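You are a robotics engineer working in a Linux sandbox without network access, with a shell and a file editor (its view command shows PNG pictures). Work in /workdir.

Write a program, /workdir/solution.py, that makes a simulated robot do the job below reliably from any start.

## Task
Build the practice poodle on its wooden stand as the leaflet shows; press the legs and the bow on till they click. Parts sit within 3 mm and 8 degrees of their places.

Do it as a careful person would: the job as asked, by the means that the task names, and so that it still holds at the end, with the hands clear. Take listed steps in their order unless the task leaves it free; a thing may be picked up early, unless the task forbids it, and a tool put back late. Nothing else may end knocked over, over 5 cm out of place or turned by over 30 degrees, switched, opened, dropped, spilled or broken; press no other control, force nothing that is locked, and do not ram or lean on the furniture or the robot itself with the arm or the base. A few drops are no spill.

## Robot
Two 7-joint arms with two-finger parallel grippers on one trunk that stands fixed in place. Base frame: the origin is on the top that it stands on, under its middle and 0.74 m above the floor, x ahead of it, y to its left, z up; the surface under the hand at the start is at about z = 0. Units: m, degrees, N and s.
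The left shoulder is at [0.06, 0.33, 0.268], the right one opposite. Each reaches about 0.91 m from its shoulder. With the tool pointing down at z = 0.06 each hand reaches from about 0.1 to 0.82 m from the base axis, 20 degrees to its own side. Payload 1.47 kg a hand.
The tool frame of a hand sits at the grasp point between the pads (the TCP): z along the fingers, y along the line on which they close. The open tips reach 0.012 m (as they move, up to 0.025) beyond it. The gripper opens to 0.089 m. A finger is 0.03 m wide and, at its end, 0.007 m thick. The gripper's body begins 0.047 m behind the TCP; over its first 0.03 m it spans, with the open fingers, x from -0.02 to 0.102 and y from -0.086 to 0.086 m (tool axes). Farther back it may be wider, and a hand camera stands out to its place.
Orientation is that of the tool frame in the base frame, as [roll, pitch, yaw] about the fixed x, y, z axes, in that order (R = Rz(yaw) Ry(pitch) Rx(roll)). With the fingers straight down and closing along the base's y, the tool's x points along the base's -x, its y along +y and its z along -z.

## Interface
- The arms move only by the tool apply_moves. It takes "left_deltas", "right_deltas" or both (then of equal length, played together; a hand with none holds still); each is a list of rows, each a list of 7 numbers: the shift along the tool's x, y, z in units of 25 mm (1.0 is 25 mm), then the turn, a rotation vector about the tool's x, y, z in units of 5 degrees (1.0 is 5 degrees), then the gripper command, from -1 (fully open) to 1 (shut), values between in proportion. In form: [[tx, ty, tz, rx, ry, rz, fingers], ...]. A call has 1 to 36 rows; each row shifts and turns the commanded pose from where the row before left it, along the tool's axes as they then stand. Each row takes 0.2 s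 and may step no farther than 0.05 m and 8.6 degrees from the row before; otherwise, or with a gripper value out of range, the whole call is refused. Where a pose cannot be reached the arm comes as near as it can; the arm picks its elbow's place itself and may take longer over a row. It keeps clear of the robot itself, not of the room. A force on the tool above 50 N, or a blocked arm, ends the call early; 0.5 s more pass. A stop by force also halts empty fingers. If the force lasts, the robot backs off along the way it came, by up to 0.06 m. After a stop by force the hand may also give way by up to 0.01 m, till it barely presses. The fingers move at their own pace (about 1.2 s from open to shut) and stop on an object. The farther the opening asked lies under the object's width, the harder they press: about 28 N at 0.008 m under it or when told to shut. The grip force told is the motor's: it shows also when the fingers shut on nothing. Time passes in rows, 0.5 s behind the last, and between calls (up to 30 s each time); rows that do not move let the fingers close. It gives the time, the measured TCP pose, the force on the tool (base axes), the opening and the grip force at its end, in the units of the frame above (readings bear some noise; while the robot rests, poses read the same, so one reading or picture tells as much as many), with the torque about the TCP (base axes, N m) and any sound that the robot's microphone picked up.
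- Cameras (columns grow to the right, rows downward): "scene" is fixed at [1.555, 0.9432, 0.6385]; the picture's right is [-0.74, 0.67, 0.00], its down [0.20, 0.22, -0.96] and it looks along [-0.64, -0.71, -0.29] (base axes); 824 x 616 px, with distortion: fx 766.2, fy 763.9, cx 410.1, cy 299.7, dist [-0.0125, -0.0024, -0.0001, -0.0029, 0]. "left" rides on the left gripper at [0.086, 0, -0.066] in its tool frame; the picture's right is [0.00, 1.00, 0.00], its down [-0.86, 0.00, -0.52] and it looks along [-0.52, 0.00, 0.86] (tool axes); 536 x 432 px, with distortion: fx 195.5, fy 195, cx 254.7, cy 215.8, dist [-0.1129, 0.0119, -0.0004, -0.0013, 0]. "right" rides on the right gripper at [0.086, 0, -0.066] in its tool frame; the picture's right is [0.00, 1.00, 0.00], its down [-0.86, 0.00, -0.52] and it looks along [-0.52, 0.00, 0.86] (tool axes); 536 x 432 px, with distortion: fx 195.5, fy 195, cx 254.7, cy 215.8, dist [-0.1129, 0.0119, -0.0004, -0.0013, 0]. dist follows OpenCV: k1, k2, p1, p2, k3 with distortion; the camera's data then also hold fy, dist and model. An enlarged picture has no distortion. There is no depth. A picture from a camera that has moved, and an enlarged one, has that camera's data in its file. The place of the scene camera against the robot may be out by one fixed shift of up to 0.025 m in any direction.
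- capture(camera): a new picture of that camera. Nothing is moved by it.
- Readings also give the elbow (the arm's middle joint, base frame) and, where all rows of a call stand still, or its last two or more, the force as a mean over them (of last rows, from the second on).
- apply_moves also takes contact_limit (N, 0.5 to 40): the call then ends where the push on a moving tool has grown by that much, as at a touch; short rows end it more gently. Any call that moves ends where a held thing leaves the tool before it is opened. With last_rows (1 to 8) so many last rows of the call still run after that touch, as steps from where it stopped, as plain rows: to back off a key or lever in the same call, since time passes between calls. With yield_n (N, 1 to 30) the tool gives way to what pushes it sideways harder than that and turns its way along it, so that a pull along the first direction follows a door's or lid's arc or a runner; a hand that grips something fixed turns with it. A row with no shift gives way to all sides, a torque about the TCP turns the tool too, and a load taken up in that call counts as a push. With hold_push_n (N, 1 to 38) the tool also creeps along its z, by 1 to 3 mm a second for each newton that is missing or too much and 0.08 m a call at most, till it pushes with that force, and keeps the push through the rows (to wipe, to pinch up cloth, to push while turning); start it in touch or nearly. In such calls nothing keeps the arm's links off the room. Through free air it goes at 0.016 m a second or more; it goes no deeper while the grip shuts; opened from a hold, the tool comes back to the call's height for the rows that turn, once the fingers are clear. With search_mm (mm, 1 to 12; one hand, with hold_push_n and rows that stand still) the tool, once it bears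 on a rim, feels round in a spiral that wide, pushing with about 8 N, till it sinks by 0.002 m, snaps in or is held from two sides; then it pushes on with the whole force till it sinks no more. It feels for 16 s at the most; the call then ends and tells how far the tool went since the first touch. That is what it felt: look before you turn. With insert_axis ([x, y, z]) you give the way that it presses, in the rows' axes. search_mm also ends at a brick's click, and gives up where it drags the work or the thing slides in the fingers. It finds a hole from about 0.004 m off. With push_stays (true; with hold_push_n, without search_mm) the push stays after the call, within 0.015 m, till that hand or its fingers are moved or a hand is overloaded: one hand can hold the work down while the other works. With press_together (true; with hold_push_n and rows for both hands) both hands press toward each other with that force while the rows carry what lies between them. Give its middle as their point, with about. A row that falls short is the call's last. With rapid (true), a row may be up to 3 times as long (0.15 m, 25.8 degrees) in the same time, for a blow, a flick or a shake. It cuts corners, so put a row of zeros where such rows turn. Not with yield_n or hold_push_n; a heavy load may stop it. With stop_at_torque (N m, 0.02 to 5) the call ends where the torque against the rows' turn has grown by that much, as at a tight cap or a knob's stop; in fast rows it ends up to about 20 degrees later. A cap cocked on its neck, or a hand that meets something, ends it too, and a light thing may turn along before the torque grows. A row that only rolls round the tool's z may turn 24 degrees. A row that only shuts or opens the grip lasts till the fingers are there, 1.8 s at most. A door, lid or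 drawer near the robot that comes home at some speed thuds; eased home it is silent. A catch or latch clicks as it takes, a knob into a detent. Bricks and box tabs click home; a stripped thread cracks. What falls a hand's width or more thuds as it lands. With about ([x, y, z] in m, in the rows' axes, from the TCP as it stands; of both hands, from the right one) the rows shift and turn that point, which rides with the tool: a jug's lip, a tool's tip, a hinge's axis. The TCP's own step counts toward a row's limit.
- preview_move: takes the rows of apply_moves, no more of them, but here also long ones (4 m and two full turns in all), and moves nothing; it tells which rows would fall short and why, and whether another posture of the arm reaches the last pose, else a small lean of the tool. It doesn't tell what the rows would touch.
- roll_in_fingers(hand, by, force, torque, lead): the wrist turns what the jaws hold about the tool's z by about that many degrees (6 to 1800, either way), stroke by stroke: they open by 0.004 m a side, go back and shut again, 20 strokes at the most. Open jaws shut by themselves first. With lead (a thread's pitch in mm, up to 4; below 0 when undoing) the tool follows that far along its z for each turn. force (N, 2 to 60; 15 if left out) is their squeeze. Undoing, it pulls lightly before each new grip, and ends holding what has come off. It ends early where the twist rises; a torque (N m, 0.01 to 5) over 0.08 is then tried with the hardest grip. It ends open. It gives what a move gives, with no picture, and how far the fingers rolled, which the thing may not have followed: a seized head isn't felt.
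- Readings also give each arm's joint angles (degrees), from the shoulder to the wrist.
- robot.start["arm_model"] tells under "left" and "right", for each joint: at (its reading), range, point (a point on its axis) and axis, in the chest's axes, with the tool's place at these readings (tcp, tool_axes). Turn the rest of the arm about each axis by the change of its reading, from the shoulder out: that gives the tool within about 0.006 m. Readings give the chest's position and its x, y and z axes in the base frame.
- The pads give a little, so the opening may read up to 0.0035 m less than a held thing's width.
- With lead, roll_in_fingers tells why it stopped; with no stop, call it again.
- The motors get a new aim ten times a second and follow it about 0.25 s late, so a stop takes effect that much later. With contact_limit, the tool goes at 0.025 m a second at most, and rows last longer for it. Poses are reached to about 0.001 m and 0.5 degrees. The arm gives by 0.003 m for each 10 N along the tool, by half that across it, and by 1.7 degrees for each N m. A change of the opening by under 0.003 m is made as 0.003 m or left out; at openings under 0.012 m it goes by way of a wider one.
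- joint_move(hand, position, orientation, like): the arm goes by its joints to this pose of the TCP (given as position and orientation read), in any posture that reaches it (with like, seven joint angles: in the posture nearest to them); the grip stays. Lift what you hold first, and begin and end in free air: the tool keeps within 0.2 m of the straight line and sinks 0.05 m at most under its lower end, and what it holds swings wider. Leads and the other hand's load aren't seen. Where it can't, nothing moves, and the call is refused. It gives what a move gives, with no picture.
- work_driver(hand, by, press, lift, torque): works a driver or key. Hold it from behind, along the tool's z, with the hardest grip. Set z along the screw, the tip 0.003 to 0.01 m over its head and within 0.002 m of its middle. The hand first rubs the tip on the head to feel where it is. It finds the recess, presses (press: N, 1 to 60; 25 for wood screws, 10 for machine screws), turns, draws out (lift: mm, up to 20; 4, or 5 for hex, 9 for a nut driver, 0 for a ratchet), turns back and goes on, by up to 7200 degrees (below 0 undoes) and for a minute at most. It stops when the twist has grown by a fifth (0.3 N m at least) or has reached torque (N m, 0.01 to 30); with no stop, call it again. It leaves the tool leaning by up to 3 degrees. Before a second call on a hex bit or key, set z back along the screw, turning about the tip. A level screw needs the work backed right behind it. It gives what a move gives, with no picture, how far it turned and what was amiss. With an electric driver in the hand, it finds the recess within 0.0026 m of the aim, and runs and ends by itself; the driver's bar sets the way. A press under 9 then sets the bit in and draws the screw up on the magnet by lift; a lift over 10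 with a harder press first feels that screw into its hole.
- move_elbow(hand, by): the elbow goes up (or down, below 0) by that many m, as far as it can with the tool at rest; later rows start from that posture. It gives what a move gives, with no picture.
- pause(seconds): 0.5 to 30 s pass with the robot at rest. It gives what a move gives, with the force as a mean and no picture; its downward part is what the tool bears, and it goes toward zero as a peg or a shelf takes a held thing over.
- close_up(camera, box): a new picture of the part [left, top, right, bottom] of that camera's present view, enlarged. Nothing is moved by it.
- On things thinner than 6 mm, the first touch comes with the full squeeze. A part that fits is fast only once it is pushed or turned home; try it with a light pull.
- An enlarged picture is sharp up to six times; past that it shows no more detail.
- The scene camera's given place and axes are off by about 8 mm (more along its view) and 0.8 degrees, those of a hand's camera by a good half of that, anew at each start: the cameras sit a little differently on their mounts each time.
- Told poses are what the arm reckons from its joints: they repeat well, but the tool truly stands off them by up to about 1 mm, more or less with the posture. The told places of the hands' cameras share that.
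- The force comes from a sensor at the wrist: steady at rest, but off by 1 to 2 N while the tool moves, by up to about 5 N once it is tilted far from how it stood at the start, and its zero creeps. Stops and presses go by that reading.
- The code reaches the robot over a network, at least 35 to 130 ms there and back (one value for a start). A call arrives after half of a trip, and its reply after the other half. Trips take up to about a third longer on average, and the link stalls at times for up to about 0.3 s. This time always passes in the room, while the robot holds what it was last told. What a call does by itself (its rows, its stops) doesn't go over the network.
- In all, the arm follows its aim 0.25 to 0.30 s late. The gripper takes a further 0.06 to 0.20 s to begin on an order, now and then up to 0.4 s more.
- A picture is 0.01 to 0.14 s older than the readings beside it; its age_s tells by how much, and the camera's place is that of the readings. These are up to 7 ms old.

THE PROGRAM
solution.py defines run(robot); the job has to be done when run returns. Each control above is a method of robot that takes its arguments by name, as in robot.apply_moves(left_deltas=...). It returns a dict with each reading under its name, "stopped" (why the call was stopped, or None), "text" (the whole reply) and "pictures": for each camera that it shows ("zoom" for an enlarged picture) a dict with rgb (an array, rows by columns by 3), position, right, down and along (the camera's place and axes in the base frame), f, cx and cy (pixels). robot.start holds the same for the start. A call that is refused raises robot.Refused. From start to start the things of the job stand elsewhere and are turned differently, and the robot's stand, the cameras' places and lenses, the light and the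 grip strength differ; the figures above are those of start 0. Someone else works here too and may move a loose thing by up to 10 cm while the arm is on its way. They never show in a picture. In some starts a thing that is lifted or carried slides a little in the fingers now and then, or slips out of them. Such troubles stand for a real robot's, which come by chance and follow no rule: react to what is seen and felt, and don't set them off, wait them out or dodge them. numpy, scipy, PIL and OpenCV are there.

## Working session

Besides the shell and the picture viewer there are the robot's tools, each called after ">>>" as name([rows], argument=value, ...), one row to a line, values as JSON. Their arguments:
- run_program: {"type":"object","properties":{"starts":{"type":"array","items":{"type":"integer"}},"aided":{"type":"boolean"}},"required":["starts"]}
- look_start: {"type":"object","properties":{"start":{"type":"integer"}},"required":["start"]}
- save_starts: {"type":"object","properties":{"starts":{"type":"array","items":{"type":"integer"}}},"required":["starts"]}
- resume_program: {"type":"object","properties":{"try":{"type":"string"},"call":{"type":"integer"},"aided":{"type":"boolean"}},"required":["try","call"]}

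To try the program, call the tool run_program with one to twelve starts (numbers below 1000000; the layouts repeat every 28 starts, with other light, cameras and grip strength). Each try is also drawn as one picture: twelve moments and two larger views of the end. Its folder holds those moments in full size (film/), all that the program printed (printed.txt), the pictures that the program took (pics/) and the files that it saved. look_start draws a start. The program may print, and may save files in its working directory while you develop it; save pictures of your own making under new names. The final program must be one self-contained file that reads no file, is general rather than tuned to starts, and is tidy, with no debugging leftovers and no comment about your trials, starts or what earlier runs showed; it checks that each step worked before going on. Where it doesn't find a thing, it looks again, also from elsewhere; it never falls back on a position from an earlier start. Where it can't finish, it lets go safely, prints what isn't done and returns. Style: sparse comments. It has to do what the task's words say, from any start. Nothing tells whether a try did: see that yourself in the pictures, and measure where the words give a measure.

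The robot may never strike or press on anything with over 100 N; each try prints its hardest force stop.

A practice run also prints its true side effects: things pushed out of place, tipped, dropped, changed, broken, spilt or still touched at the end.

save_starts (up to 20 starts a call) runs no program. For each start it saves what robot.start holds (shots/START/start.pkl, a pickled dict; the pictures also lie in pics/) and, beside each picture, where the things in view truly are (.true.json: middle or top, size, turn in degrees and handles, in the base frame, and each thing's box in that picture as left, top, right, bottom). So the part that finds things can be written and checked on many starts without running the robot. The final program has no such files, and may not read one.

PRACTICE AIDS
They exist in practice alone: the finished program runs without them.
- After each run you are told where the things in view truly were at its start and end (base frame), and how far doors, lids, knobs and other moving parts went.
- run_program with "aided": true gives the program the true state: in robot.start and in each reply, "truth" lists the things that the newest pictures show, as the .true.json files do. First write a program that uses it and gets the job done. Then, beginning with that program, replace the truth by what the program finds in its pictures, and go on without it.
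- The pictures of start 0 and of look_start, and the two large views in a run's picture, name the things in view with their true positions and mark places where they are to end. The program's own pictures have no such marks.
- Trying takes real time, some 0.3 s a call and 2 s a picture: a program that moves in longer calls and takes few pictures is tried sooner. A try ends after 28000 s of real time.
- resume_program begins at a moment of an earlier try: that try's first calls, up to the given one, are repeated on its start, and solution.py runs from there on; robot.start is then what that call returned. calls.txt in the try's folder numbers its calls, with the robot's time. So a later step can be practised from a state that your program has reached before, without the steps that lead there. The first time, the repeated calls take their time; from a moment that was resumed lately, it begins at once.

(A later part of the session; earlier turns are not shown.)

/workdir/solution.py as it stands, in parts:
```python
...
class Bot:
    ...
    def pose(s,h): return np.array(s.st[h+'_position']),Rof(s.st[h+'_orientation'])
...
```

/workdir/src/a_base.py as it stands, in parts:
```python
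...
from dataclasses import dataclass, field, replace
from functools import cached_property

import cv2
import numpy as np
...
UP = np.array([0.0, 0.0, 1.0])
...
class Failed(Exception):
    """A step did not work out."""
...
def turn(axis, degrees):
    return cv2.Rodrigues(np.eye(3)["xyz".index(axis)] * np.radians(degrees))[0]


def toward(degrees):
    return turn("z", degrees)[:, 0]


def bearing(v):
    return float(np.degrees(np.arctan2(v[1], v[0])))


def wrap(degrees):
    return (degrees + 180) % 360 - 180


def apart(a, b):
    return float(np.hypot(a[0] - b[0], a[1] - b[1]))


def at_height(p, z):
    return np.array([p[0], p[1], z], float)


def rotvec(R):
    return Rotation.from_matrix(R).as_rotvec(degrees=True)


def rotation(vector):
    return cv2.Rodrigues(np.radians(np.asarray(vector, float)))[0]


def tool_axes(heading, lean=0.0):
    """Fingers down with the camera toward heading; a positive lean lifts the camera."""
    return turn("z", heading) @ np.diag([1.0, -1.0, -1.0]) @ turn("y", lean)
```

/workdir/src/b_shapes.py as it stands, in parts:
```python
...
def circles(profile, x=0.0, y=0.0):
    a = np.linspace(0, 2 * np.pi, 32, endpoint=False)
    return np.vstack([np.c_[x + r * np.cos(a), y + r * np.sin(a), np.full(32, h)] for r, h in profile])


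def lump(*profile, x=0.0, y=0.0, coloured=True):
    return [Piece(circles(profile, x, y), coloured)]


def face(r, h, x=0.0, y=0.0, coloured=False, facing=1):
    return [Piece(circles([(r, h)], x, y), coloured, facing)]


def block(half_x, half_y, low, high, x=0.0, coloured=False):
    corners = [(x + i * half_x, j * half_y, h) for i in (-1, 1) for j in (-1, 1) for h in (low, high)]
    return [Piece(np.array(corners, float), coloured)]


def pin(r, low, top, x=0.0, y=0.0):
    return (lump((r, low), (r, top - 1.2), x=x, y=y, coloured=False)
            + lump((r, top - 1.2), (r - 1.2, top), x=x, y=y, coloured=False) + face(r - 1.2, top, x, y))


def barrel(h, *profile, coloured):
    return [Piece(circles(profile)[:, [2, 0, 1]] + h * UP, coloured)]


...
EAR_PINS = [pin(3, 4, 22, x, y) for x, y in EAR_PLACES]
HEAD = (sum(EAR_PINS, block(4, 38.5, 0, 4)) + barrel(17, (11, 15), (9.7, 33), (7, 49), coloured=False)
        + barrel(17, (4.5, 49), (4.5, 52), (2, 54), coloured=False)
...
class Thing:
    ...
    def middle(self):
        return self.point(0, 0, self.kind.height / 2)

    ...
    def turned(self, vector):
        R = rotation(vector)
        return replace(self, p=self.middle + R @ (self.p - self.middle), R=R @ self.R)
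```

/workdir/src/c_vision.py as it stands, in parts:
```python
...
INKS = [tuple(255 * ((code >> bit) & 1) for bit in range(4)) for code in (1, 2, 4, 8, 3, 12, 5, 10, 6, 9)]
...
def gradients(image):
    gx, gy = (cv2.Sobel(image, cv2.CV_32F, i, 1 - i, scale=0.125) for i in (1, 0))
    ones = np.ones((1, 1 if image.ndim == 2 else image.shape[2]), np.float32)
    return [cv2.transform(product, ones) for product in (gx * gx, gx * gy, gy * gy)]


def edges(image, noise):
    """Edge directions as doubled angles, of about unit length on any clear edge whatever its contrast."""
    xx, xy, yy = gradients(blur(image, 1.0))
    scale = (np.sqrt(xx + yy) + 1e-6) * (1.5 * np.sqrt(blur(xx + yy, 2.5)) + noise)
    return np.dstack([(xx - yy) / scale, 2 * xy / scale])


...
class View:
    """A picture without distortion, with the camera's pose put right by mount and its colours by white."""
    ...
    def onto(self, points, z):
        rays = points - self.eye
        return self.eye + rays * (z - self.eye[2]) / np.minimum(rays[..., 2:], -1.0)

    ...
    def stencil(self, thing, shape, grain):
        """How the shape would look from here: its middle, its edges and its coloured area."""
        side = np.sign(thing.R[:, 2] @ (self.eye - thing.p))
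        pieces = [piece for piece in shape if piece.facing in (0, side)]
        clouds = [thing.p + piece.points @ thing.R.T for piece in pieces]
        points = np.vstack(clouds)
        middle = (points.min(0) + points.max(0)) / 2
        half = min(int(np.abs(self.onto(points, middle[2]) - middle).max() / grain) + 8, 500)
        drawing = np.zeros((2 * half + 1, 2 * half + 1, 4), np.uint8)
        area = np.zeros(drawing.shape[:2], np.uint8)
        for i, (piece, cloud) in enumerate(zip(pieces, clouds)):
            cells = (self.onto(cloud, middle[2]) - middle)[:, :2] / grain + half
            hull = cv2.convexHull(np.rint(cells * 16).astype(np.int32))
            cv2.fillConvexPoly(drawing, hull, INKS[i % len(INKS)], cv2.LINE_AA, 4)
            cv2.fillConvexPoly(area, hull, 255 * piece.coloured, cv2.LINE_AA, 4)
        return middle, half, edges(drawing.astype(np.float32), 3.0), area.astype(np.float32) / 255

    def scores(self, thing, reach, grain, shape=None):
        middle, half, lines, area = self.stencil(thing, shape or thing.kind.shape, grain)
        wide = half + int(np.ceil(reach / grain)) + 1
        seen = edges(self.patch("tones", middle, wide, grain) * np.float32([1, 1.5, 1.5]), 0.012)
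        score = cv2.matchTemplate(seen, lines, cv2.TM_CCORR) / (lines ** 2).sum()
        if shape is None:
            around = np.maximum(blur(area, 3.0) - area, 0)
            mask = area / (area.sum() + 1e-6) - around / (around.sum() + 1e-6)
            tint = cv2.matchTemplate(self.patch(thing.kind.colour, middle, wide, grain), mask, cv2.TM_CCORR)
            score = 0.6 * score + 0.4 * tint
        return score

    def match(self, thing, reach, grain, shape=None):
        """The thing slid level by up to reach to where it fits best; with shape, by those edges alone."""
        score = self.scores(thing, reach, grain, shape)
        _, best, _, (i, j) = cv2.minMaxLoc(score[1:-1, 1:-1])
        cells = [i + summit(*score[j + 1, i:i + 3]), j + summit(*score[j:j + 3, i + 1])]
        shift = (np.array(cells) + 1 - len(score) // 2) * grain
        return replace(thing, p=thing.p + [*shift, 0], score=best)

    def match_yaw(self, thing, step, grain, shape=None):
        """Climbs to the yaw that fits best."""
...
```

View /workdir/v/a.png

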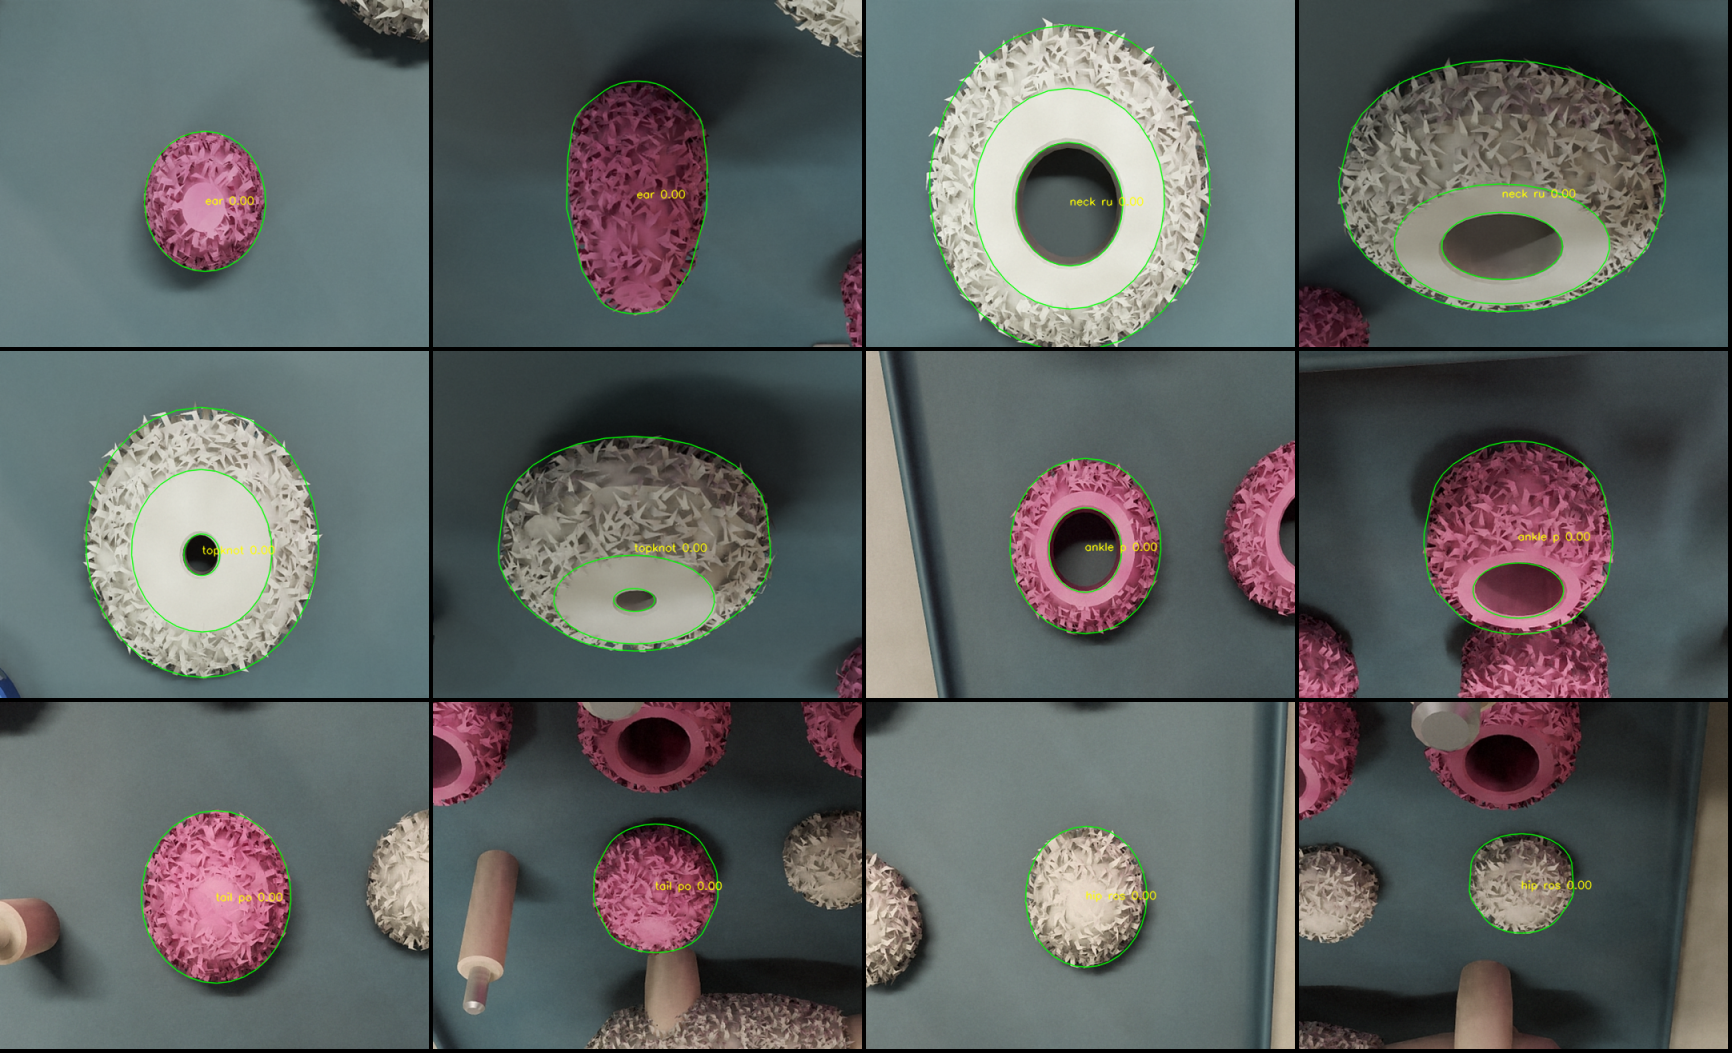

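```bash
cd /workdir && python - <<'E'
import re
s=open('src/b_shapes.py').read()
a=s.index('HEAD = ('); b=s.index('BOW = (')
s=s[:a]+'''HEAD_PIN = pin(3, 62, 73)
HEAD = (sum(EAR_PINS, block(4, 38.5, 0, 4)) + barrel(17, (11.5, 15), (10, 33), (7.3, 49), coloured=False)
        + barrel(17, (4.8, 49), (4.8, 52), (2, 54), coloured=False)
        + lump((15, 1), (21, 9), (22.8, 20), (21, 31), (14, 40)) + face(13, 40) + pin(3, 40, 73))
ANKLE = lump((14.3, 0), (18.1, 5), (19.1, 13.5), (18, 22), (14.1, 27)) + face(8.7, 26.5)
BALL = lump((8.5, 0), (15.7, 4), (18.6, 12.6), (18.5, 19), (14.8, 28), (7.5, 32))
ROSETTE = lump((11, 0), (15.3, 2.5), (15.6, 10), (12.1, 17), (6.5, 20))
RUFF = lump((21.5, 0), (28.7, 5.4), (29.8, 11.5), (28.2, 17.6), (21.6, 23)) + face(19, 23) + face(10.6, 22.5)
TOPKNOT = lump((16.5, 0), (23.7, 5.4), (24.5, 11), (23, 16.6), (16.7, 22)) + face(14, 22) + face(3.5, 21.5)
COLLAR = lump((16.5, 0), (16.5, 10.5)) + face(12, 11, coloured=True) + face(10.5, 9.5)
EAR = lump((9, 0), (12.5, 5), (13.1, 13), (12.6, 23), (9.6, 35), (6.2, 41))
'''+s[b:]
open('src/b_shapes.py','w').write(s)
s=open('src/c_vision.py').read()
a=s.index('        drawing = np.zeros'); b=s.index('    def scores')
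s=s[:a]+'''        size = 2 * half + 1
        drawing, area = np.zeros((3 * size, 3 * size, 4), np.uint8), np.zeros((3 * size, 3 * size), np.uint8)
        for i, (piece, cloud) in enumerate(zip(pieces, clouds)):
            cells = (self.onto(cloud, middle[2]) - middle)[:, :2] / grain + half
            hull = cv2.convexHull(np.rint((3 * cells + 1) * 16).astype(np.int32))
            cv2.fillConvexPoly(drawing, hull, INKS[i % len(INKS)], shift=4)
            cv2.fillConvexPoly(area, hull, 255 * piece.coloured, shift=4)
        drawing, area = (np.float32(cv2.resize(m, (size, size), interpolation=cv2.INTER_AREA)) for m in (drawing, area))
        return middle, half, edges(drawing, 3.0), area / 255

'''+s[b:]
s=s.rstrip('\n')+'''

    def scan(self, model, centre, reach, grain, yaws=(0,), most=6):
        """The best places within reach of centre for a thing that lies like the model."""
        tall = np.ptp((model.kind.points @ model.R.T)[:, 2])
        tiles = int(np.ceil(reach * tall / (5 * grain * self.eye[2])))
        offsets = (np.arange(tiles) * 2 + 1 - tiles) * reach / tiles
        peaks = []
        for dx, dy, yaw in product(offsets, offsets, yaws):
            guess = model.turned(yaw * UP)
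            guess.p = guess.p + at_height(centre - guess.middle, 0) + [dx, dy, 0]
            score = self.scores(guess, reach / tiles, grain)
            for j, i in np.argwhere((score == cv2.dilate(score, np.ones((9, 9)))) & (score > 0.15)):
                shift = np.array([i - len(score) // 2, j - len(score) // 2, 0]) * grain
                peaks.append(replace(guess, p=guess.p + shift, score=float(score[j, i])))
        found = [self.match(peak, 4 * grain, grain) for peak in distinct(peaks, most)]
        if len(yaws) > 1:
            return distinct([self.match_yaw(thing, (yaws[1] - yaws[0]) / 3, grain) for thing in found], most)
        return distinct([self.match(thing, 2 * grain, grain) for thing in found], most)


def distinct(things, most):
    kept = []
    for thing in sorted(things, key=lambda t: -t.score):
        if len(kept) < most and all(apart(thing.middle, other.middle) > max(thing.kind.radius, 15) for other in kept):
            kept.append(thing)
    return kept


'''
s=s.replace('[cv2.transform(product, ones) for product in','[cv2.transform(m, ones) for m in')
open('src/c_vision.py','w').write(s)
s=open('src/a_base.py').read()
s=s.replace('from functools import cached_property\n','from functools import cached_property\nfrom itertools import product\n')
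open('src/a_base.py','w').write(s)
E
cat > src/d_arm.py <<'E'
# ---------------------------------------------------------------- moving

OPEN = 89.0


def fingertip(opening):
    """How far the fingertips reach beyond the TCP at this opening."""
    return float(np.sqrt(55 ** 2 - (opening / 2 - 9) ** 2)) - 30


def heading_of(R):
    return bearing(R[:, 1]) + 90


class Arm:
    def __init__(self, robot, side):
        start = robot.start
        self.robot, self.side = robot, side
        self.model = start["arm_model"][side]
        self.chest, self.chest_axes = np.array(start["chest position"]) * 1000, np.array(start["chest axes"]).T
        self.shoulder = self.chest + self.chest_axes @ self.model["point"][0] * 1000
        self.heard = ""
        self.read(start)
        self.aim, self.opening = (self.p, self.R), OPEN
        self.mount, self.white = np.zeros(6), np.full(3, 200.0)
        picture = start["pictures"][side]
        self.lens = {key: picture[key] for key in ("f", "fy", "cx", "cy", "dist")}
        self.frame = np.array(picture["rgb"].shape[1::-1], float)
        view = View(picture, self.mount, self.white)
        self.camera, self.camera_axes = self.R.T @ (view.eye - self.p), self.R.T @ view.axes

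    def read(self, reply):
        def reading(name):
            return np.array(reply[f"{self.side}_{name}"], float)

        self.p, self.width = reading("position") * 1000, float(reading("width")) * 1000
        self.R = Rotation.from_euler("xyz", reading("orientation"), degrees=True).as_matrix()
        self.force, self.joints, self.stopped = reading("force"), reading("joint angles"), reply["stopped"]
        self.heard += reply.get("text", "").lower()

    def forward(self, joints):
        R, t, axes, points = self.chest_axes, self.chest, [], []
        for axis, point, angle in zip(self.model["axis"], np.array(self.model["point"]) * 1000,
                                      joints - self.model["at"]):
            axes.append(R @ axis)
            points.append(R @ point + t)
            R = R @ rotation(np.array(axis) * angle)
            t = points[-1] - R @ point
        return R @ self.model["tcp"] * 1000 + t, R @ np.array(self.model["tool_axes"]).T, np.array(axes), points

    def posture(self, p, R):
        """Joint angles that reach the pose with the elbow up and room to spare, or None."""
        low, high = np.array(self.model["range"], float).T + np.outer([1, -1], [5, 5, 5, 3, 5, 5, 12])
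        low[3] = 30
        joints = np.array([self.azimuth(p) * self.model["axis"][0][2], 10, 0, 90, 0, 80, 0], float)
        for _ in range(60):
            tcp, axes_now, axes, points = self.forward(joints)
            error = np.r_[p - tcp, 300 * np.radians(rotvec(R @ axes_now.T)), -20 * np.radians(joints[2])]
            if np.linalg.norm(error) < 0.5:
                return joints
            J = np.vstack([np.cross(axes, tcp - points).T, 300 * axes.T, [0, 0, 20, 0, 0, 0, 0]])
            step = np.degrees(np.linalg.solve(J.T @ J + 10 * np.eye(7), J.T @ error))
            joints = np.clip(wrap(joints + step * min(1, 20 / np.abs(step).max())), low, high)
        return None

    def azimuth(self, p):
        return bearing(p - self.shoulder)

    def row(self, shift=(0, 0, 0), twist=(0, 0, 0)):
        return [float(v) for v in (*np.divide(shift, 25), *np.divide(twist, 5), 1 - 2 * self.opening / OPEN)]

    def rows(self, p, R, step, ease):
        """Rows from the present aim to the pose, turning the way round that the wrist allows."""
        p0, R0 = self.aim
        spin = (wrap(heading_of(R) - self.azimuth(p)) - wrap(heading_of(R0) - self.azimuth(p0))
                + wrap(self.azimuth(p) - self.azimuth(p0)))
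        if abs(wrap(spin)) < 10:
            spin = wrap(spin)
        rest = rotvec((turn("z", spin) @ R0).T @ R)
        count = int(np.ceil(max(np.linalg.norm(p - p0) / step, (abs(spin) + np.linalg.norm(rest)) / 8.3, 0.1)))
        shares = np.r_[0.3, 0.65, np.ones(count - 1), 0.6, 0.25] if ease and count > 1 else np.ones(count)
        rows = []
        for t in np.cumsum(shares) / shares.sum():
            here, axes = self.aim
            self.aim = p0 + t * (p - p0), turn("z", t * spin) @ R0 @ rotation(t * rest)
            rows.append(self.row(axes.T @ (self.aim[0] - here), rotvec(axes.T @ self.aim[1])))
        return rows

    def play(self, rows, **options):
        """True if all rows ran."""
        for first in range(0, len(rows), 36):
            self.read(self.robot.apply_moves(**{f"{self.side}_deltas": rows[first:first + 36]}, **options))
            if self.stopped or "hold_push_n" in options:
                self.aim = self.p, self.R
            if self.stopped:
                return False
        return True

    def move(self, *way, step=40):
        """Moves through free air along positions or (position, axes) pairs."""
        rows = []
        for stop in way:
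            p, R = stop if isinstance(stop, tuple) else (stop, self.aim[1])
            rows += self.rows(p, R, step, ease=True)
        if not self.play(rows) or np.linalg.norm(self.p - self.aim[0]) > 6:
            self.aim = self.p, self.R
            raise Failed(f"the {self.side} arm fell short: {self.stopped}")

    def feel(self, p, step, limit):
        """Moves toward p till something is touched; True if nothing was."""
        return self.play(self.rows(p, self.aim[1], step, ease=False), contact_limit=limit)

    def swing(self, p, R):
        """Goes by the joints, high above the work, into the plain posture for the pose."""
        joints = self.posture(p, R)
        if joints is None:
            raise Failed(f"out of the {self.side} arm's reach")
        self.read(self.robot.joint_move(hand=self.side, position=(p / 1000).tolist(), like=joints.tolist(),
                                        orientation=Rotation.from_matrix(R).as_euler("xyz", degrees=True).tolist()))
        self.aim = (self.p, self.R) if self.stopped else (p, R)

    def grip(self, opening):
        self.opening = float(np.clip(opening, 0, OPEN))
        self.play([self.row(), self.row()])

    def look(self, target=None, radius=0.0):
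        """An enlarged picture of all within radius of the target, or the whole view."""
        low, high = np.zeros(2), self.frame
        if target is not None:
            points = target + circles([(radius, 0), (0.7 * radius, 0.4 * radius), (0.7 * radius, -0.4 * radius)])
            eye = self.camera + self.camera_axes @ self.mount[:3]
            q = ((points - self.p) @ self.R - eye) @ self.camera_axes @ rotation(self.mount[3:])
            flat = q[:, :2] / np.maximum(q[:, 2:], 1.0)
            r2 = np.minimum((flat ** 2).sum(1, keepdims=True), 4.0)
            flat *= 1 + self.lens["dist"][0] * r2 + self.lens["dist"][1] * r2 ** 2
            uv = np.clip(flat * [self.lens["f"], self.lens["fy"]] + [self.lens["cx"], self.lens["cy"]], 0, self.frame)
            size = self.frame * max((np.ptp(uv, axis=0) / self.frame).max(), 1 / 6)
            low = np.clip((uv.min(0) + uv.max(0) - size) / 2, 0, self.frame - size)
            high = np.minimum(low + size, self.frame)
        reply = self.robot.close_up(camera=self.side, box=[*low.tolist(), *high.tolist()])
        return View(reply["pictures"]["zoom"], self.mount, self.white)


E
cat > dev/debug.py <<'E'

# ---- DEBUG
import pickle as _pk, time as _tm, inspect as _in, traceback as _tb
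np.set_printoptions(precision=1,suppress=True,linewidth=200)
_LOG=[]; _OUT=open('log.txt','w'); _N=[0,0.0]
def dbg(*a):
    print('[%d %.0f]'%tuple(_N),*[round(float(x),2) if isinstance(x,(float,np.floating)) else x for x in a],file=_OUT,flush=True)
class _Spy:
    def __init__(s,r): s._r=r; s.start=r.start; s.Refused=r.Refused; s.last=None
    def __getattr__(s,n):
        if n.startswith('_'): raise AttributeError(n)
        f=getattr(s._r,n)
        def g(**k):
            _N[0]+=1
            try: r=f(**k)
            except Exception as e:
                dbg('REFUSED',n,e,{a:b for a,b in k.items() if 'deltas' not in a}); raise
            s.last=r; _N[1]=r.get('clock',_N[1])
            if n in('apply_moves','joint_move','pause'):
                h=k.get('hand') or ('left' if 'left_deltas' in k else 'right')
                ex={a:b for a,b in r.items() if not a.startswith(('left_','right_','chest')) and a not in('clock','text','pictures','truth') and b}
                dbg('   ',h[0],n[:5],len(k.get(h+'_deltas',[])),{a:b for a,b in k.items() if 'deltas' not in a} if n=='apply_moves' else '',np.array(r[h+'_position'])*1000,r[h+'_orientation'],'F',r[h+'_force'],'w',r[h+'_width']*1000,r[h+'_grasp_force'],[int(x) for x in r[h+'_joint angles']],ex or '')
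            return r
        return g
_look=Arm.look
def _look2(self,target=None,radius=0.0):
    v=_look(self,target,radius); r=self.robot.last; z=dict(r['pictures']['zoom'])
    z.update(tag='/'.join(f.function for f in _in.stack(0)[1:3]),h=self.side,p=self.p,R=self.R,mount=self.mount,white=self.white,target=target,radius=radius,call=_N[0],truth=r.get('truth'),width=self.width,marks=[])
    v.n=len(_LOG); _LOG.append(z); dbg('  pic',v.n,z['tag']); return v
Arm.look=_look2
def mark(v,things,txt=''):
    if v.n<len(_LOG): _LOG[v.n]['marks']+=[(t.kind.name,t.p,t.R,t.score) for t in things]
    dbg('  seen',v.n,txt,*['| %s %s %.1f s%.2f'%(t.kind.name,t.p,t.yaw,t.score) for t in things])
_run=run
def run(robot):
    t=_tm.time()
    try: _run(_Spy(robot))
    except Exception: print(_tb.format_exc()[-900:]); dbg(_tb.format_exc())
    finally:
        _pk.dump(_LOG,open('log.pkl','wb')); print('real',round(_tm.time()-t),'cpu',round(_tm.process_time()),'calls',_N,'pics',len(_LOG))
E
cat > dev/build.py <<'E'
import glob,sys,re
src=''.join(open(f).read() for f in sorted(glob.glob('/workdir/src/[a-z]_*.py')))
if 'final' in sys.argv:
    src=re.sub(r'(?m)^ *(dbg|mark|snap)\(.*\n','',src)
else:
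    for a in sys.argv[1:]:
        if a.endswith('.py'): src+='\n'+open(a).read()
    src+=open('/workdir/dev/debug.py').read()
open('/workdir/solution.py','w').write(src); compile(src,'s','exec'); print(len(src.splitlines()),'lines')
E
cat > dev/p1.py <<'E'
def run(robot):
    arms={s:Arm(robot,s) for s in('left','right')}
    T={t['name']:t for t in robot.start['truth']} if isinstance(robot.start['truth'],list) else {t['name']:t for t in robot.start['truth']['things']}
    S=at_height(np.array(T['poodle stand']['centre'])*1000,0); yaw=T['poodle body']['yaw']
    for a in arms.values():
        sg=np.sign(a.shoulder[1])
        a.move(at_height(a.p,max(a.p[2],300)),np.array([np.clip(a.p[0],380,500),sg*np.clip(sg*a.p[1],220,420),400]))
    for a in arms.values():
        sg=np.sign(a.shoulder[1])
        a.swing(np.array([300,sg*370,430.]),tool_axes(0))
    for a in arms.values():
        sg=np.sign(a.shoulder[1])
        a.swing(np.array([450,sg*60,420.]),tool_axes(0,10))
        a.look()
        c=S+toward(yaw)*sg*290
        R=tool_axes(a.azimuth(c),10)
        eye=at_height(a.shoulder+toward(a.azimuth(c))*np.clip(apart(c,a.shoulder),300,560),500)
        a.swing(eye-R@a.camera,R)
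        a.look(c,200)
        for i,j in product((-1,1),(-1,1)): a.look(c+R@[i*100,j*120,0]*[1,1,0],140)
        a.swing(np.array([300,sg*370,430.]),tool_axes(0))
E
python dev/build.py dev/p1.py
```

```text
580 lines
```

>>> run_program(starts=[6,14], aided=true)

```text
start 6: the program ran to its end; ended at 25 s after 22 calls; force stops 0; side effects: none; picture: runs/009_start6/film.png
truly, at the start (base frame, m): poodle stand middle [0.411, 0.02, 0.019], turned 128.0 degrees; ankle pompom middle [0.728, -0.222, 0.018], turned 132.0 degrees; ankle pompom middle [0.691, -0.181, 0.018], turned 132.0 degrees; ankle pompom middle [0.655, -0.14, 0.018], turned 132.0 degrees; ankle pompom middle [0.618, -0.099, 0.018], turned 132.0 degrees; poodle body middle [0.581, -0.267, 0.064], turned 132.0 degrees; hip rosette middle [0.681, -0.264, 0.014], turned 132.0 degrees; hip rosette middle [0.641, -0.22, 0.014], turned 132.0 degrees; poodle tail middle [0.57, -0.143, 0.032], turned 132.0 degrees; tail pompom middle [0.605, -0.179, 0.02], turned 132.0 degrees; neck ruff middle [0.372, 0.241, 0.016], turned 131.0 degrees; poodle collar middle [0.172, 0.356, 0.006], turned -9.0 degrees; poodle head middle [0.218, 0.128, 0.041], turned 131.0 degrees; poodle ear middle [0.296, 0.161, 0.025], turned 131.0 degrees; poodle ear middle [0.296, 0.244, 0.025], turned 41.0 degrees; topknot middle [0.158, 0.217, 0.015], turned 72.0 degrees
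truly, at the end (base frame, m): poodle stand middle [0.411, 0.02, 0.019], turned 128.0 degrees; ankle pompom middle [0.728, -0.222, 0.018], turned 132.0 degrees; ankle pompom middle [0.691, -0.181, 0.018], turned 132.0 degrees; ankle pompom middle [0.655, -0.14, 0.018], turned 132.0 degrees; ankle pompom middle [0.618, -0.099, 0.018], turned 132.0 degrees; poodle body middle [0.581, -0.267, 0.064], turned 132.0 degrees; hip rosette middle [0.681, -0.264, 0.014], turned 132.0 degrees; hip rosette middle [0.641, -0.22, 0.014], turned 132.0 degrees; poodle tail middle [0.57, -0.143, 0.032], turned 132.0 degrees; tail pompom middle [0.605, -0.179, 0.02], turned 132.0 degrees; neck ruff middle [0.372, 0.241, 0.016], turned 131.0 degrees; poodle collar middle [0.172, 0.356, 0.006], turned -9.0 degrees; poodle head middle [0.218, 0.128, 0.041], turned 131.0 degrees; poodle ear middle [0.296, 0.161, 0.025], turned 131.0 degrees; poodle ear middle [0.296, 0.244, 0.025], turned 41.0 degrees; topknot middle [0.158, 0.217, 0.015], turned 72.0 degrees
real 26 cpu 1 calls [22, 25.2] pics 12

start 14: the program ran to its end; ended at 8 s after 2 calls; force stops 0; side effects: none; picture: runs/009_start14/film.png
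truly, at the start (base frame, m): poodle stand middle [0.451, 0.076, 0.019], turned 93.0 degrees; ankle pompom middle [0.543, -0.292, 0.018], turned 92.0 degrees; ankle pompom middle [0.542, -0.237, 0.018], turned 92.0 degrees; ankle pompom middle [0.54, -0.182, 0.018], turned 92.0 degrees; ankle pompom middle [0.538, -0.128, 0.018], turned 92.0 degrees; poodle body middle [0.402, -0.232, 0.064], turned 92.0 degrees; hip rosette middle [0.48, -0.294, 0.014], turned 92.0 degrees; hip rosette middle [0.479, -0.234, 0.014], turned 92.0 degrees; poodle tail middle [0.474, -0.129, 0.032], turned 92.0 degrees; tail pompom middle [0.477, -0.179, 0.02], turned 92.0 degrees; neck ruff middle [0.552, 0.294, 0.016], turned 94.0 degrees; poodle collar middle [0.529, 0.448, 0.01], turned 40.0 degrees; poodle head middle [0.362, 0.298, 0.041], turned 94.0 degrees; poodle ear middle [0.443, 0.277, 0.025], turned 94.0 degrees; poodle ear middle [0.479, 0.37, 0.025], turned -127.0 degrees; topknot middle [0.363, 0.417, 0.015], turned -13.0 degrees
truly, at the end (base frame, m): poodle stand middle [0.451, 0.076, 0.019], turned 93.0 degrees; ankle pompom middle [0.543, -0.292, 0.018], turned 92.0 degrees; ankle pompom middle [0.542, -0.237, 0.018], turned 92.0 degrees; ankle pompom middle [0.54, -0.182, 0.018], turned 92.0 degrees; ankle pompom middle [0.538, -0.128, 0.018], turned 92.0 degrees; poodle body middle [0.402, -0.232, 0.064], turned 92.0 degrees; hip rosette middle [0.48, -0.294, 0.014], turned 92.0 degrees; hip rosette middle [0.479, -0.234, 0.014], turned 92.0 degrees; poodle tail middle [0.474, -0.129, 0.032], turned 92.0 degrees; tail pompom middle [0.477, -0.179, 0.02], turned 92.0 degrees; neck ruff middle [0.552, 0.294, 0.016], turned 94.0 degrees; poodle collar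 middle [0.529, 0.448, 0.01], turned 40.0 degrees; poodle head middle [0.362, 0.298, 0.041], turned 94.0 degrees; poodle ear middle [0.443, 0.277, 0.025], turned 94.0 degrees; poodle ear middle [0.479, 0.37, 0.025], turned -127.0 degrees; topknot middle [0.363, 0.417, 0.015], turned -13.0 degrees
Traceback (most recent call last):
  File "solution.py", line 577, in run
    try: _run(_Spy(robot))
         ~~~~^^^^^^^^^^^^^
  File "solution.py", line 526, in run
    a.move(at_height(a.p,max(a.p[2],300)),np.array([np.clip(a.p[0],380,500),sg*np.clip(sg*a.p[1],220,420),400]))
    ~~~~~~^^^^^^^^^^^^^^^^^^^^^^^^^^^^^^^^^^^^^^^^^^^^^^^^^^^^^^^^^^^^^^^^^^^^^^^^^^^^^^^^^^^^^^^^^^^^^^^^^^^^^^
  File "solution.py", line 482, in move
    raise Failed(f"the {self.side} arm fell short: {self.stopped}")
<run_path>.Failed: the right arm fell short: stopped in row 14 (right hand): the arm was blocked (forearm on something outside); the commanded pose is now the measured one

real 6 cpu 0 calls [2, 7.8] pics 0
```

```bash
cd /workdir && cat runs/009_start14/log.txt | head -3 | cut -c1-250; grep -v pic runs/009_start6/log.txt | cut -c1-200; python - <<'E'
import pickle
for i in range(28):
    s=pickle.load(open(f'shots/{i}/start.pkl','rb'))
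    print(i,*[(h[0],[int(x*1000) for x in s[h+'_position']],[int(x) for x in s[h+'_joint angles']]) for h in('left','right')])
E
```

```text
[1 2]     l apply 7 {} [380.3 220.9 399.7] [-180.0, 0.0, 180.0] F [0.1, -0.2, -0.1] w 89.0 0.1 [41, -26, -15, 112, -7, 92, -153] {"left joints allow a turn about the tool's z of": [90.0, -360.0]}
[2 8]     r apply 14 {} [ 499.9 -330.7  398.8] [-179.8, -0.1, 179.9] F [0.5, -0.6, -0.2] w 89.0 0.0 [-107, 14, 118, 94, -12, 92, -169] {'stopped': 'stopped in row 14 (right hand): the arm was blocked (forearm on something outside); the commanded pose
[2 8] Traceback (most recent call last):
[1 3]     l apply 11 {} [434.3 220.6 399.6] [-180.0, 0.1, -180.0] F [-0.1, 0.0, -0.2] w 88.9 0.1 [44, -17, -22, 104, -6, 91, -157] {"left joints allow a turn about the tool's z of": [20.0, -340.0]}
[2 6]     r apply 11 {} [ 440.1 -419.7  400.4] [-179.8, 0.0, -179.9] F [-0.1, -0.1, 0.0] w 88.9 0.1 [-30, -16, 14, 104, 3, 91, 163] {"right joints allow a turn about the tool's z of": [10.0, -350.0]}
[3 9]     l joint 0  [299.5 370.4 430.2] [-179.8, 0.0, 0.1] F [0.1, -0.1, 0.2] w 88.9 0.0 [-8, -40, 0, 117, 0, 102, -8] 
[4 14]     r joint 0  [ 299.5 -369.7  429.7] [179.9, -0.1, -0.1] F [-0.1, 0.1, 0.0] w 88.9 0.0 [-9, -40, 0, 117, 0, 102, -9] 
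[5 16]     l joint 0  [449.1  59.1 419.6] [-179.7, -10.1, 0.1] F [0.3, 0.2, 0.0] w 88.9 0.1 [35, -5, 2, 93, -6, 83, 38] 
[7 17]     l joint 0  [254.6 213.2 419.4] [180.0, -10.1, -31.3] F [0.4, -0.2, -0.3] w 88.9 0.1 [30, -52, 0, 128, 0, 94, 0] 
[13 20]     l joint 0  [300.1 370.3 429.9] [179.9, 0.1, 0.3] F [0.2, 0.2, -0.2] w 88.9 0.1 [-9, -40, 0, 117, 0, 102, -9] 
[14 21]     r joint 0  [450.1 -59.4 419.9] [179.8, -10.0, -0.1] F [0.1, -0.1, -0.1] w 88.9 0.0 [34, -5, 2, 93, -6, 84, 38] 
[16 23]     r joint 0  [ 531.9 -214.   419. ] [-180.0, -10.0, 14.2] F [-0.2, -0.2, 0.1] w 88.9 0.1 [14, -4, 0, 93, 0, 81, 0] 
[22 25]     r joint 0  [ 299.7 -370.2  429.9] [-179.9, 0.0, -0.2] F [-0.2, -0.1, 0.0] w 88.9 0.1 [-8, -40, 0, 117, 0, 102, -9] 
0 ('l', [426, 179, 253], [42, -15, -18, 128, -5, 67, -153]) ('r', [444, -131, 287], [51, -9, -22, 116, -3, 72, -149])
1 ('l', [418, 197, 278], [76, -28, -46, 126, -21, 75, -140]) ('r', [411, -212, 309], [88, -40, -51, 122, -30, 86, -132])
2 ('l', [364, 144, 313], [58, -26, -21, 126, -9, 78, -139]) ('r', [403, -227, 274], [64, -31, -38, 131, -19, 74, -145])
3 ('l', [410, 214, 278], [56, -25, -32, 129, -13, 73, -149]) ('r', [433, -161, 299], [45, -14, -19, 119, -4, 74, -151])
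4 ('l', [346, 183, 345], [61, -34, -24, 125, -13, 86, -138]) ('r', [415, -203, 282], [65, -25, -38, 127, -16, 74, -145])
5 ('l', [392, 245, 287], [48, -30, -27, 132, -14, 76, -152]) ('r', [426, -177, 302], [38, -16, -14, 121, -4, 75, -153])
6 ('l', [434, 160, 254], [47, -13, -21, 125, -5, 66, -151]) ('r', [440, -678, 285], [-43, 7, 1, 98, 0, 73, 137])
7 ('l', [410, 214, 300], [39, -22, -18, 126, -7, 75, -155]) ('r', [451, -99, 249], [26, -3, 4, 117, 0, 66, -149])
8 ('l', [401, 230, 276], [69, -34, -42, 130, -23, 77, -142]) ('r', [372, -122, 326], [56, -21, -18, 120, -6, 79, -139])
9 ('l', [428, 175, 271], [73, -21, -44, 124, -15, 71, -143]) ('r', [363, -145, 338], [58, -26, -21, 121, -9, 82, -139])
10 ('l', [389, 249, 342], [90, -51, -46, 120, -35, 98, -129]) ('r', [367, -136, 324], [29, -22, 2, 123, 1, 79, -148])
11 ('l', [455, 181, 262], [76, -16, -50, 121, -13, 69, -147]) ('r', [364, -142, 343], [57, -25, -20, 120, -8, 83, -139])
12 ('l', [364, 143, 319], [44, -24, -10, 124, -4, 79, -144]) ('r', [413, -207, 301], [65, -27, -37, 124, -16, 77, -145])
13 ('l', [421, 190, 314], [72, -25, -41, 120, -16, 79, -143]) ('r', [359, -153, 346], [61, -28, -23, 121, -10, 84, -138])
14 ('l', [356, 162, 332], [43, -27, -10, 125, -4, 81, -145]) ('r', [665, -330, 216], [-26, 31, 35, 81, -18, 72, -169])
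15 ('l', [378, 102, 334], [50, -17, -12, 116, -3, 80, -140]) ('r', [405, -223, 262], [64, -30, -39, 132, -19, 72, -145])
16 ('l', [402, 227, 296], [48, -26, -26, 128, -11, 76, -152]) ('r', [381, -86, 326], [45, -14, -7, 116, -1, 78, -141])
17 ('l', [447, 119, 266], [41, -6, -12, 117, -1, 68, -150]) ('r', [343, -187, 333], [60, -35, -24, 128, -14, 85, -138])
18 ('l', [444, 129, 284], [46, -9, -18, 117, -3, 71, -150]) ('r', [458, -205, 313], [93, -31, -60, 114, -27, 83, -139])
19 ('l', [378, 101, 334], [55, -17, -16, 116, -5, 80, -139]) ('r', [422, -189, 264], [66, -22, -39, 127, -14, 70, -145])
20 ('l', [397, 238, 329], [75, -38, -42, 123, -24, 87, -139]) ('r', [360, -153, 313], [43, -25, -10, 127, -4, 78, -145])
21 ('l', [371, 124, 300], [43, -20, -8, 125, -3, 75, -143]) ('r', [498, -303, 253], [91, -36, -72, 117, -35, 77, -148])
22 ('l', [410, 213, 298], [62, -27, -35, 125, -15, 77, -146]) ('r', [426, -178, 284], [66, -20, -37, 123, -13, 73, -146])
23 ('l', [418, 199, 319], [76, -29, -44, 120, -20, 81, -141]) ('r', [378, -102, 312], [43, -17, -6, 120, -2, 76, -142])
24 ('l', [364, 145, 314], [58, -26, -21, 126, -9, 78, -139]) ('r', [403, -226, 294], [64, -31, -37, 128, -18, 78, -145])
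25 ('l', [343, 187, 337], [52, -33, -18, 127, -10, 84, -142]) ('r', [434, -159, 271], [66, -16, -37, 122, -10, 70, -146])
26 ('l', [355, 164, 347], [59, -29, -22, 122, -10, 85, -139]) ('r', [438, -149, 251], [66, -13, -38, 124, -8, 66, -146])
27 ('l', [361, 147, 344], [54, -25, -18, 121, -7, 83, -140]) ('r', [421, -194, 292], [65, -23, -38, 124, -14, 75, -145])
```

View /workdir/runs/009_start14/film.png

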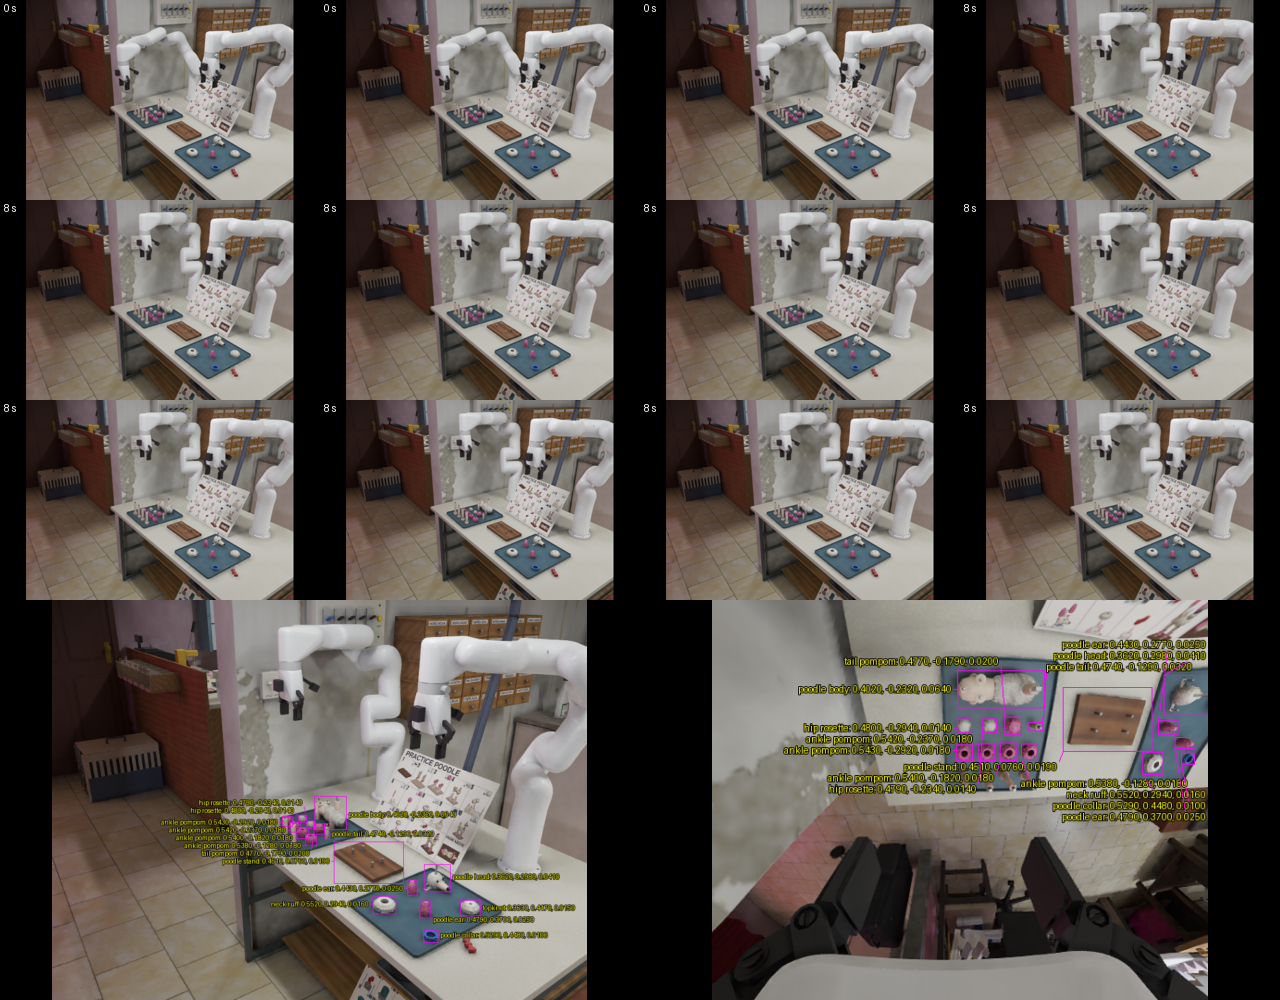

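```bash
cd /workdir && python - <<'E'
s=open('dev/p1.py').read()
a=s.index("    for a in arms.values():"); b=s.index("    for a in arms.values():",a+10)
open('dev/p1.py','w').write(s[:a]+s[b:])
s=open('dev/debug.py').read()
s=s.replace("('left_','right_','chest')","('left_','right_','chest','left joints','right joints')")
open('dev/debug.py','w').write(s)
E
python dev/build.py dev/p1.py
```

```text
577 lines
```

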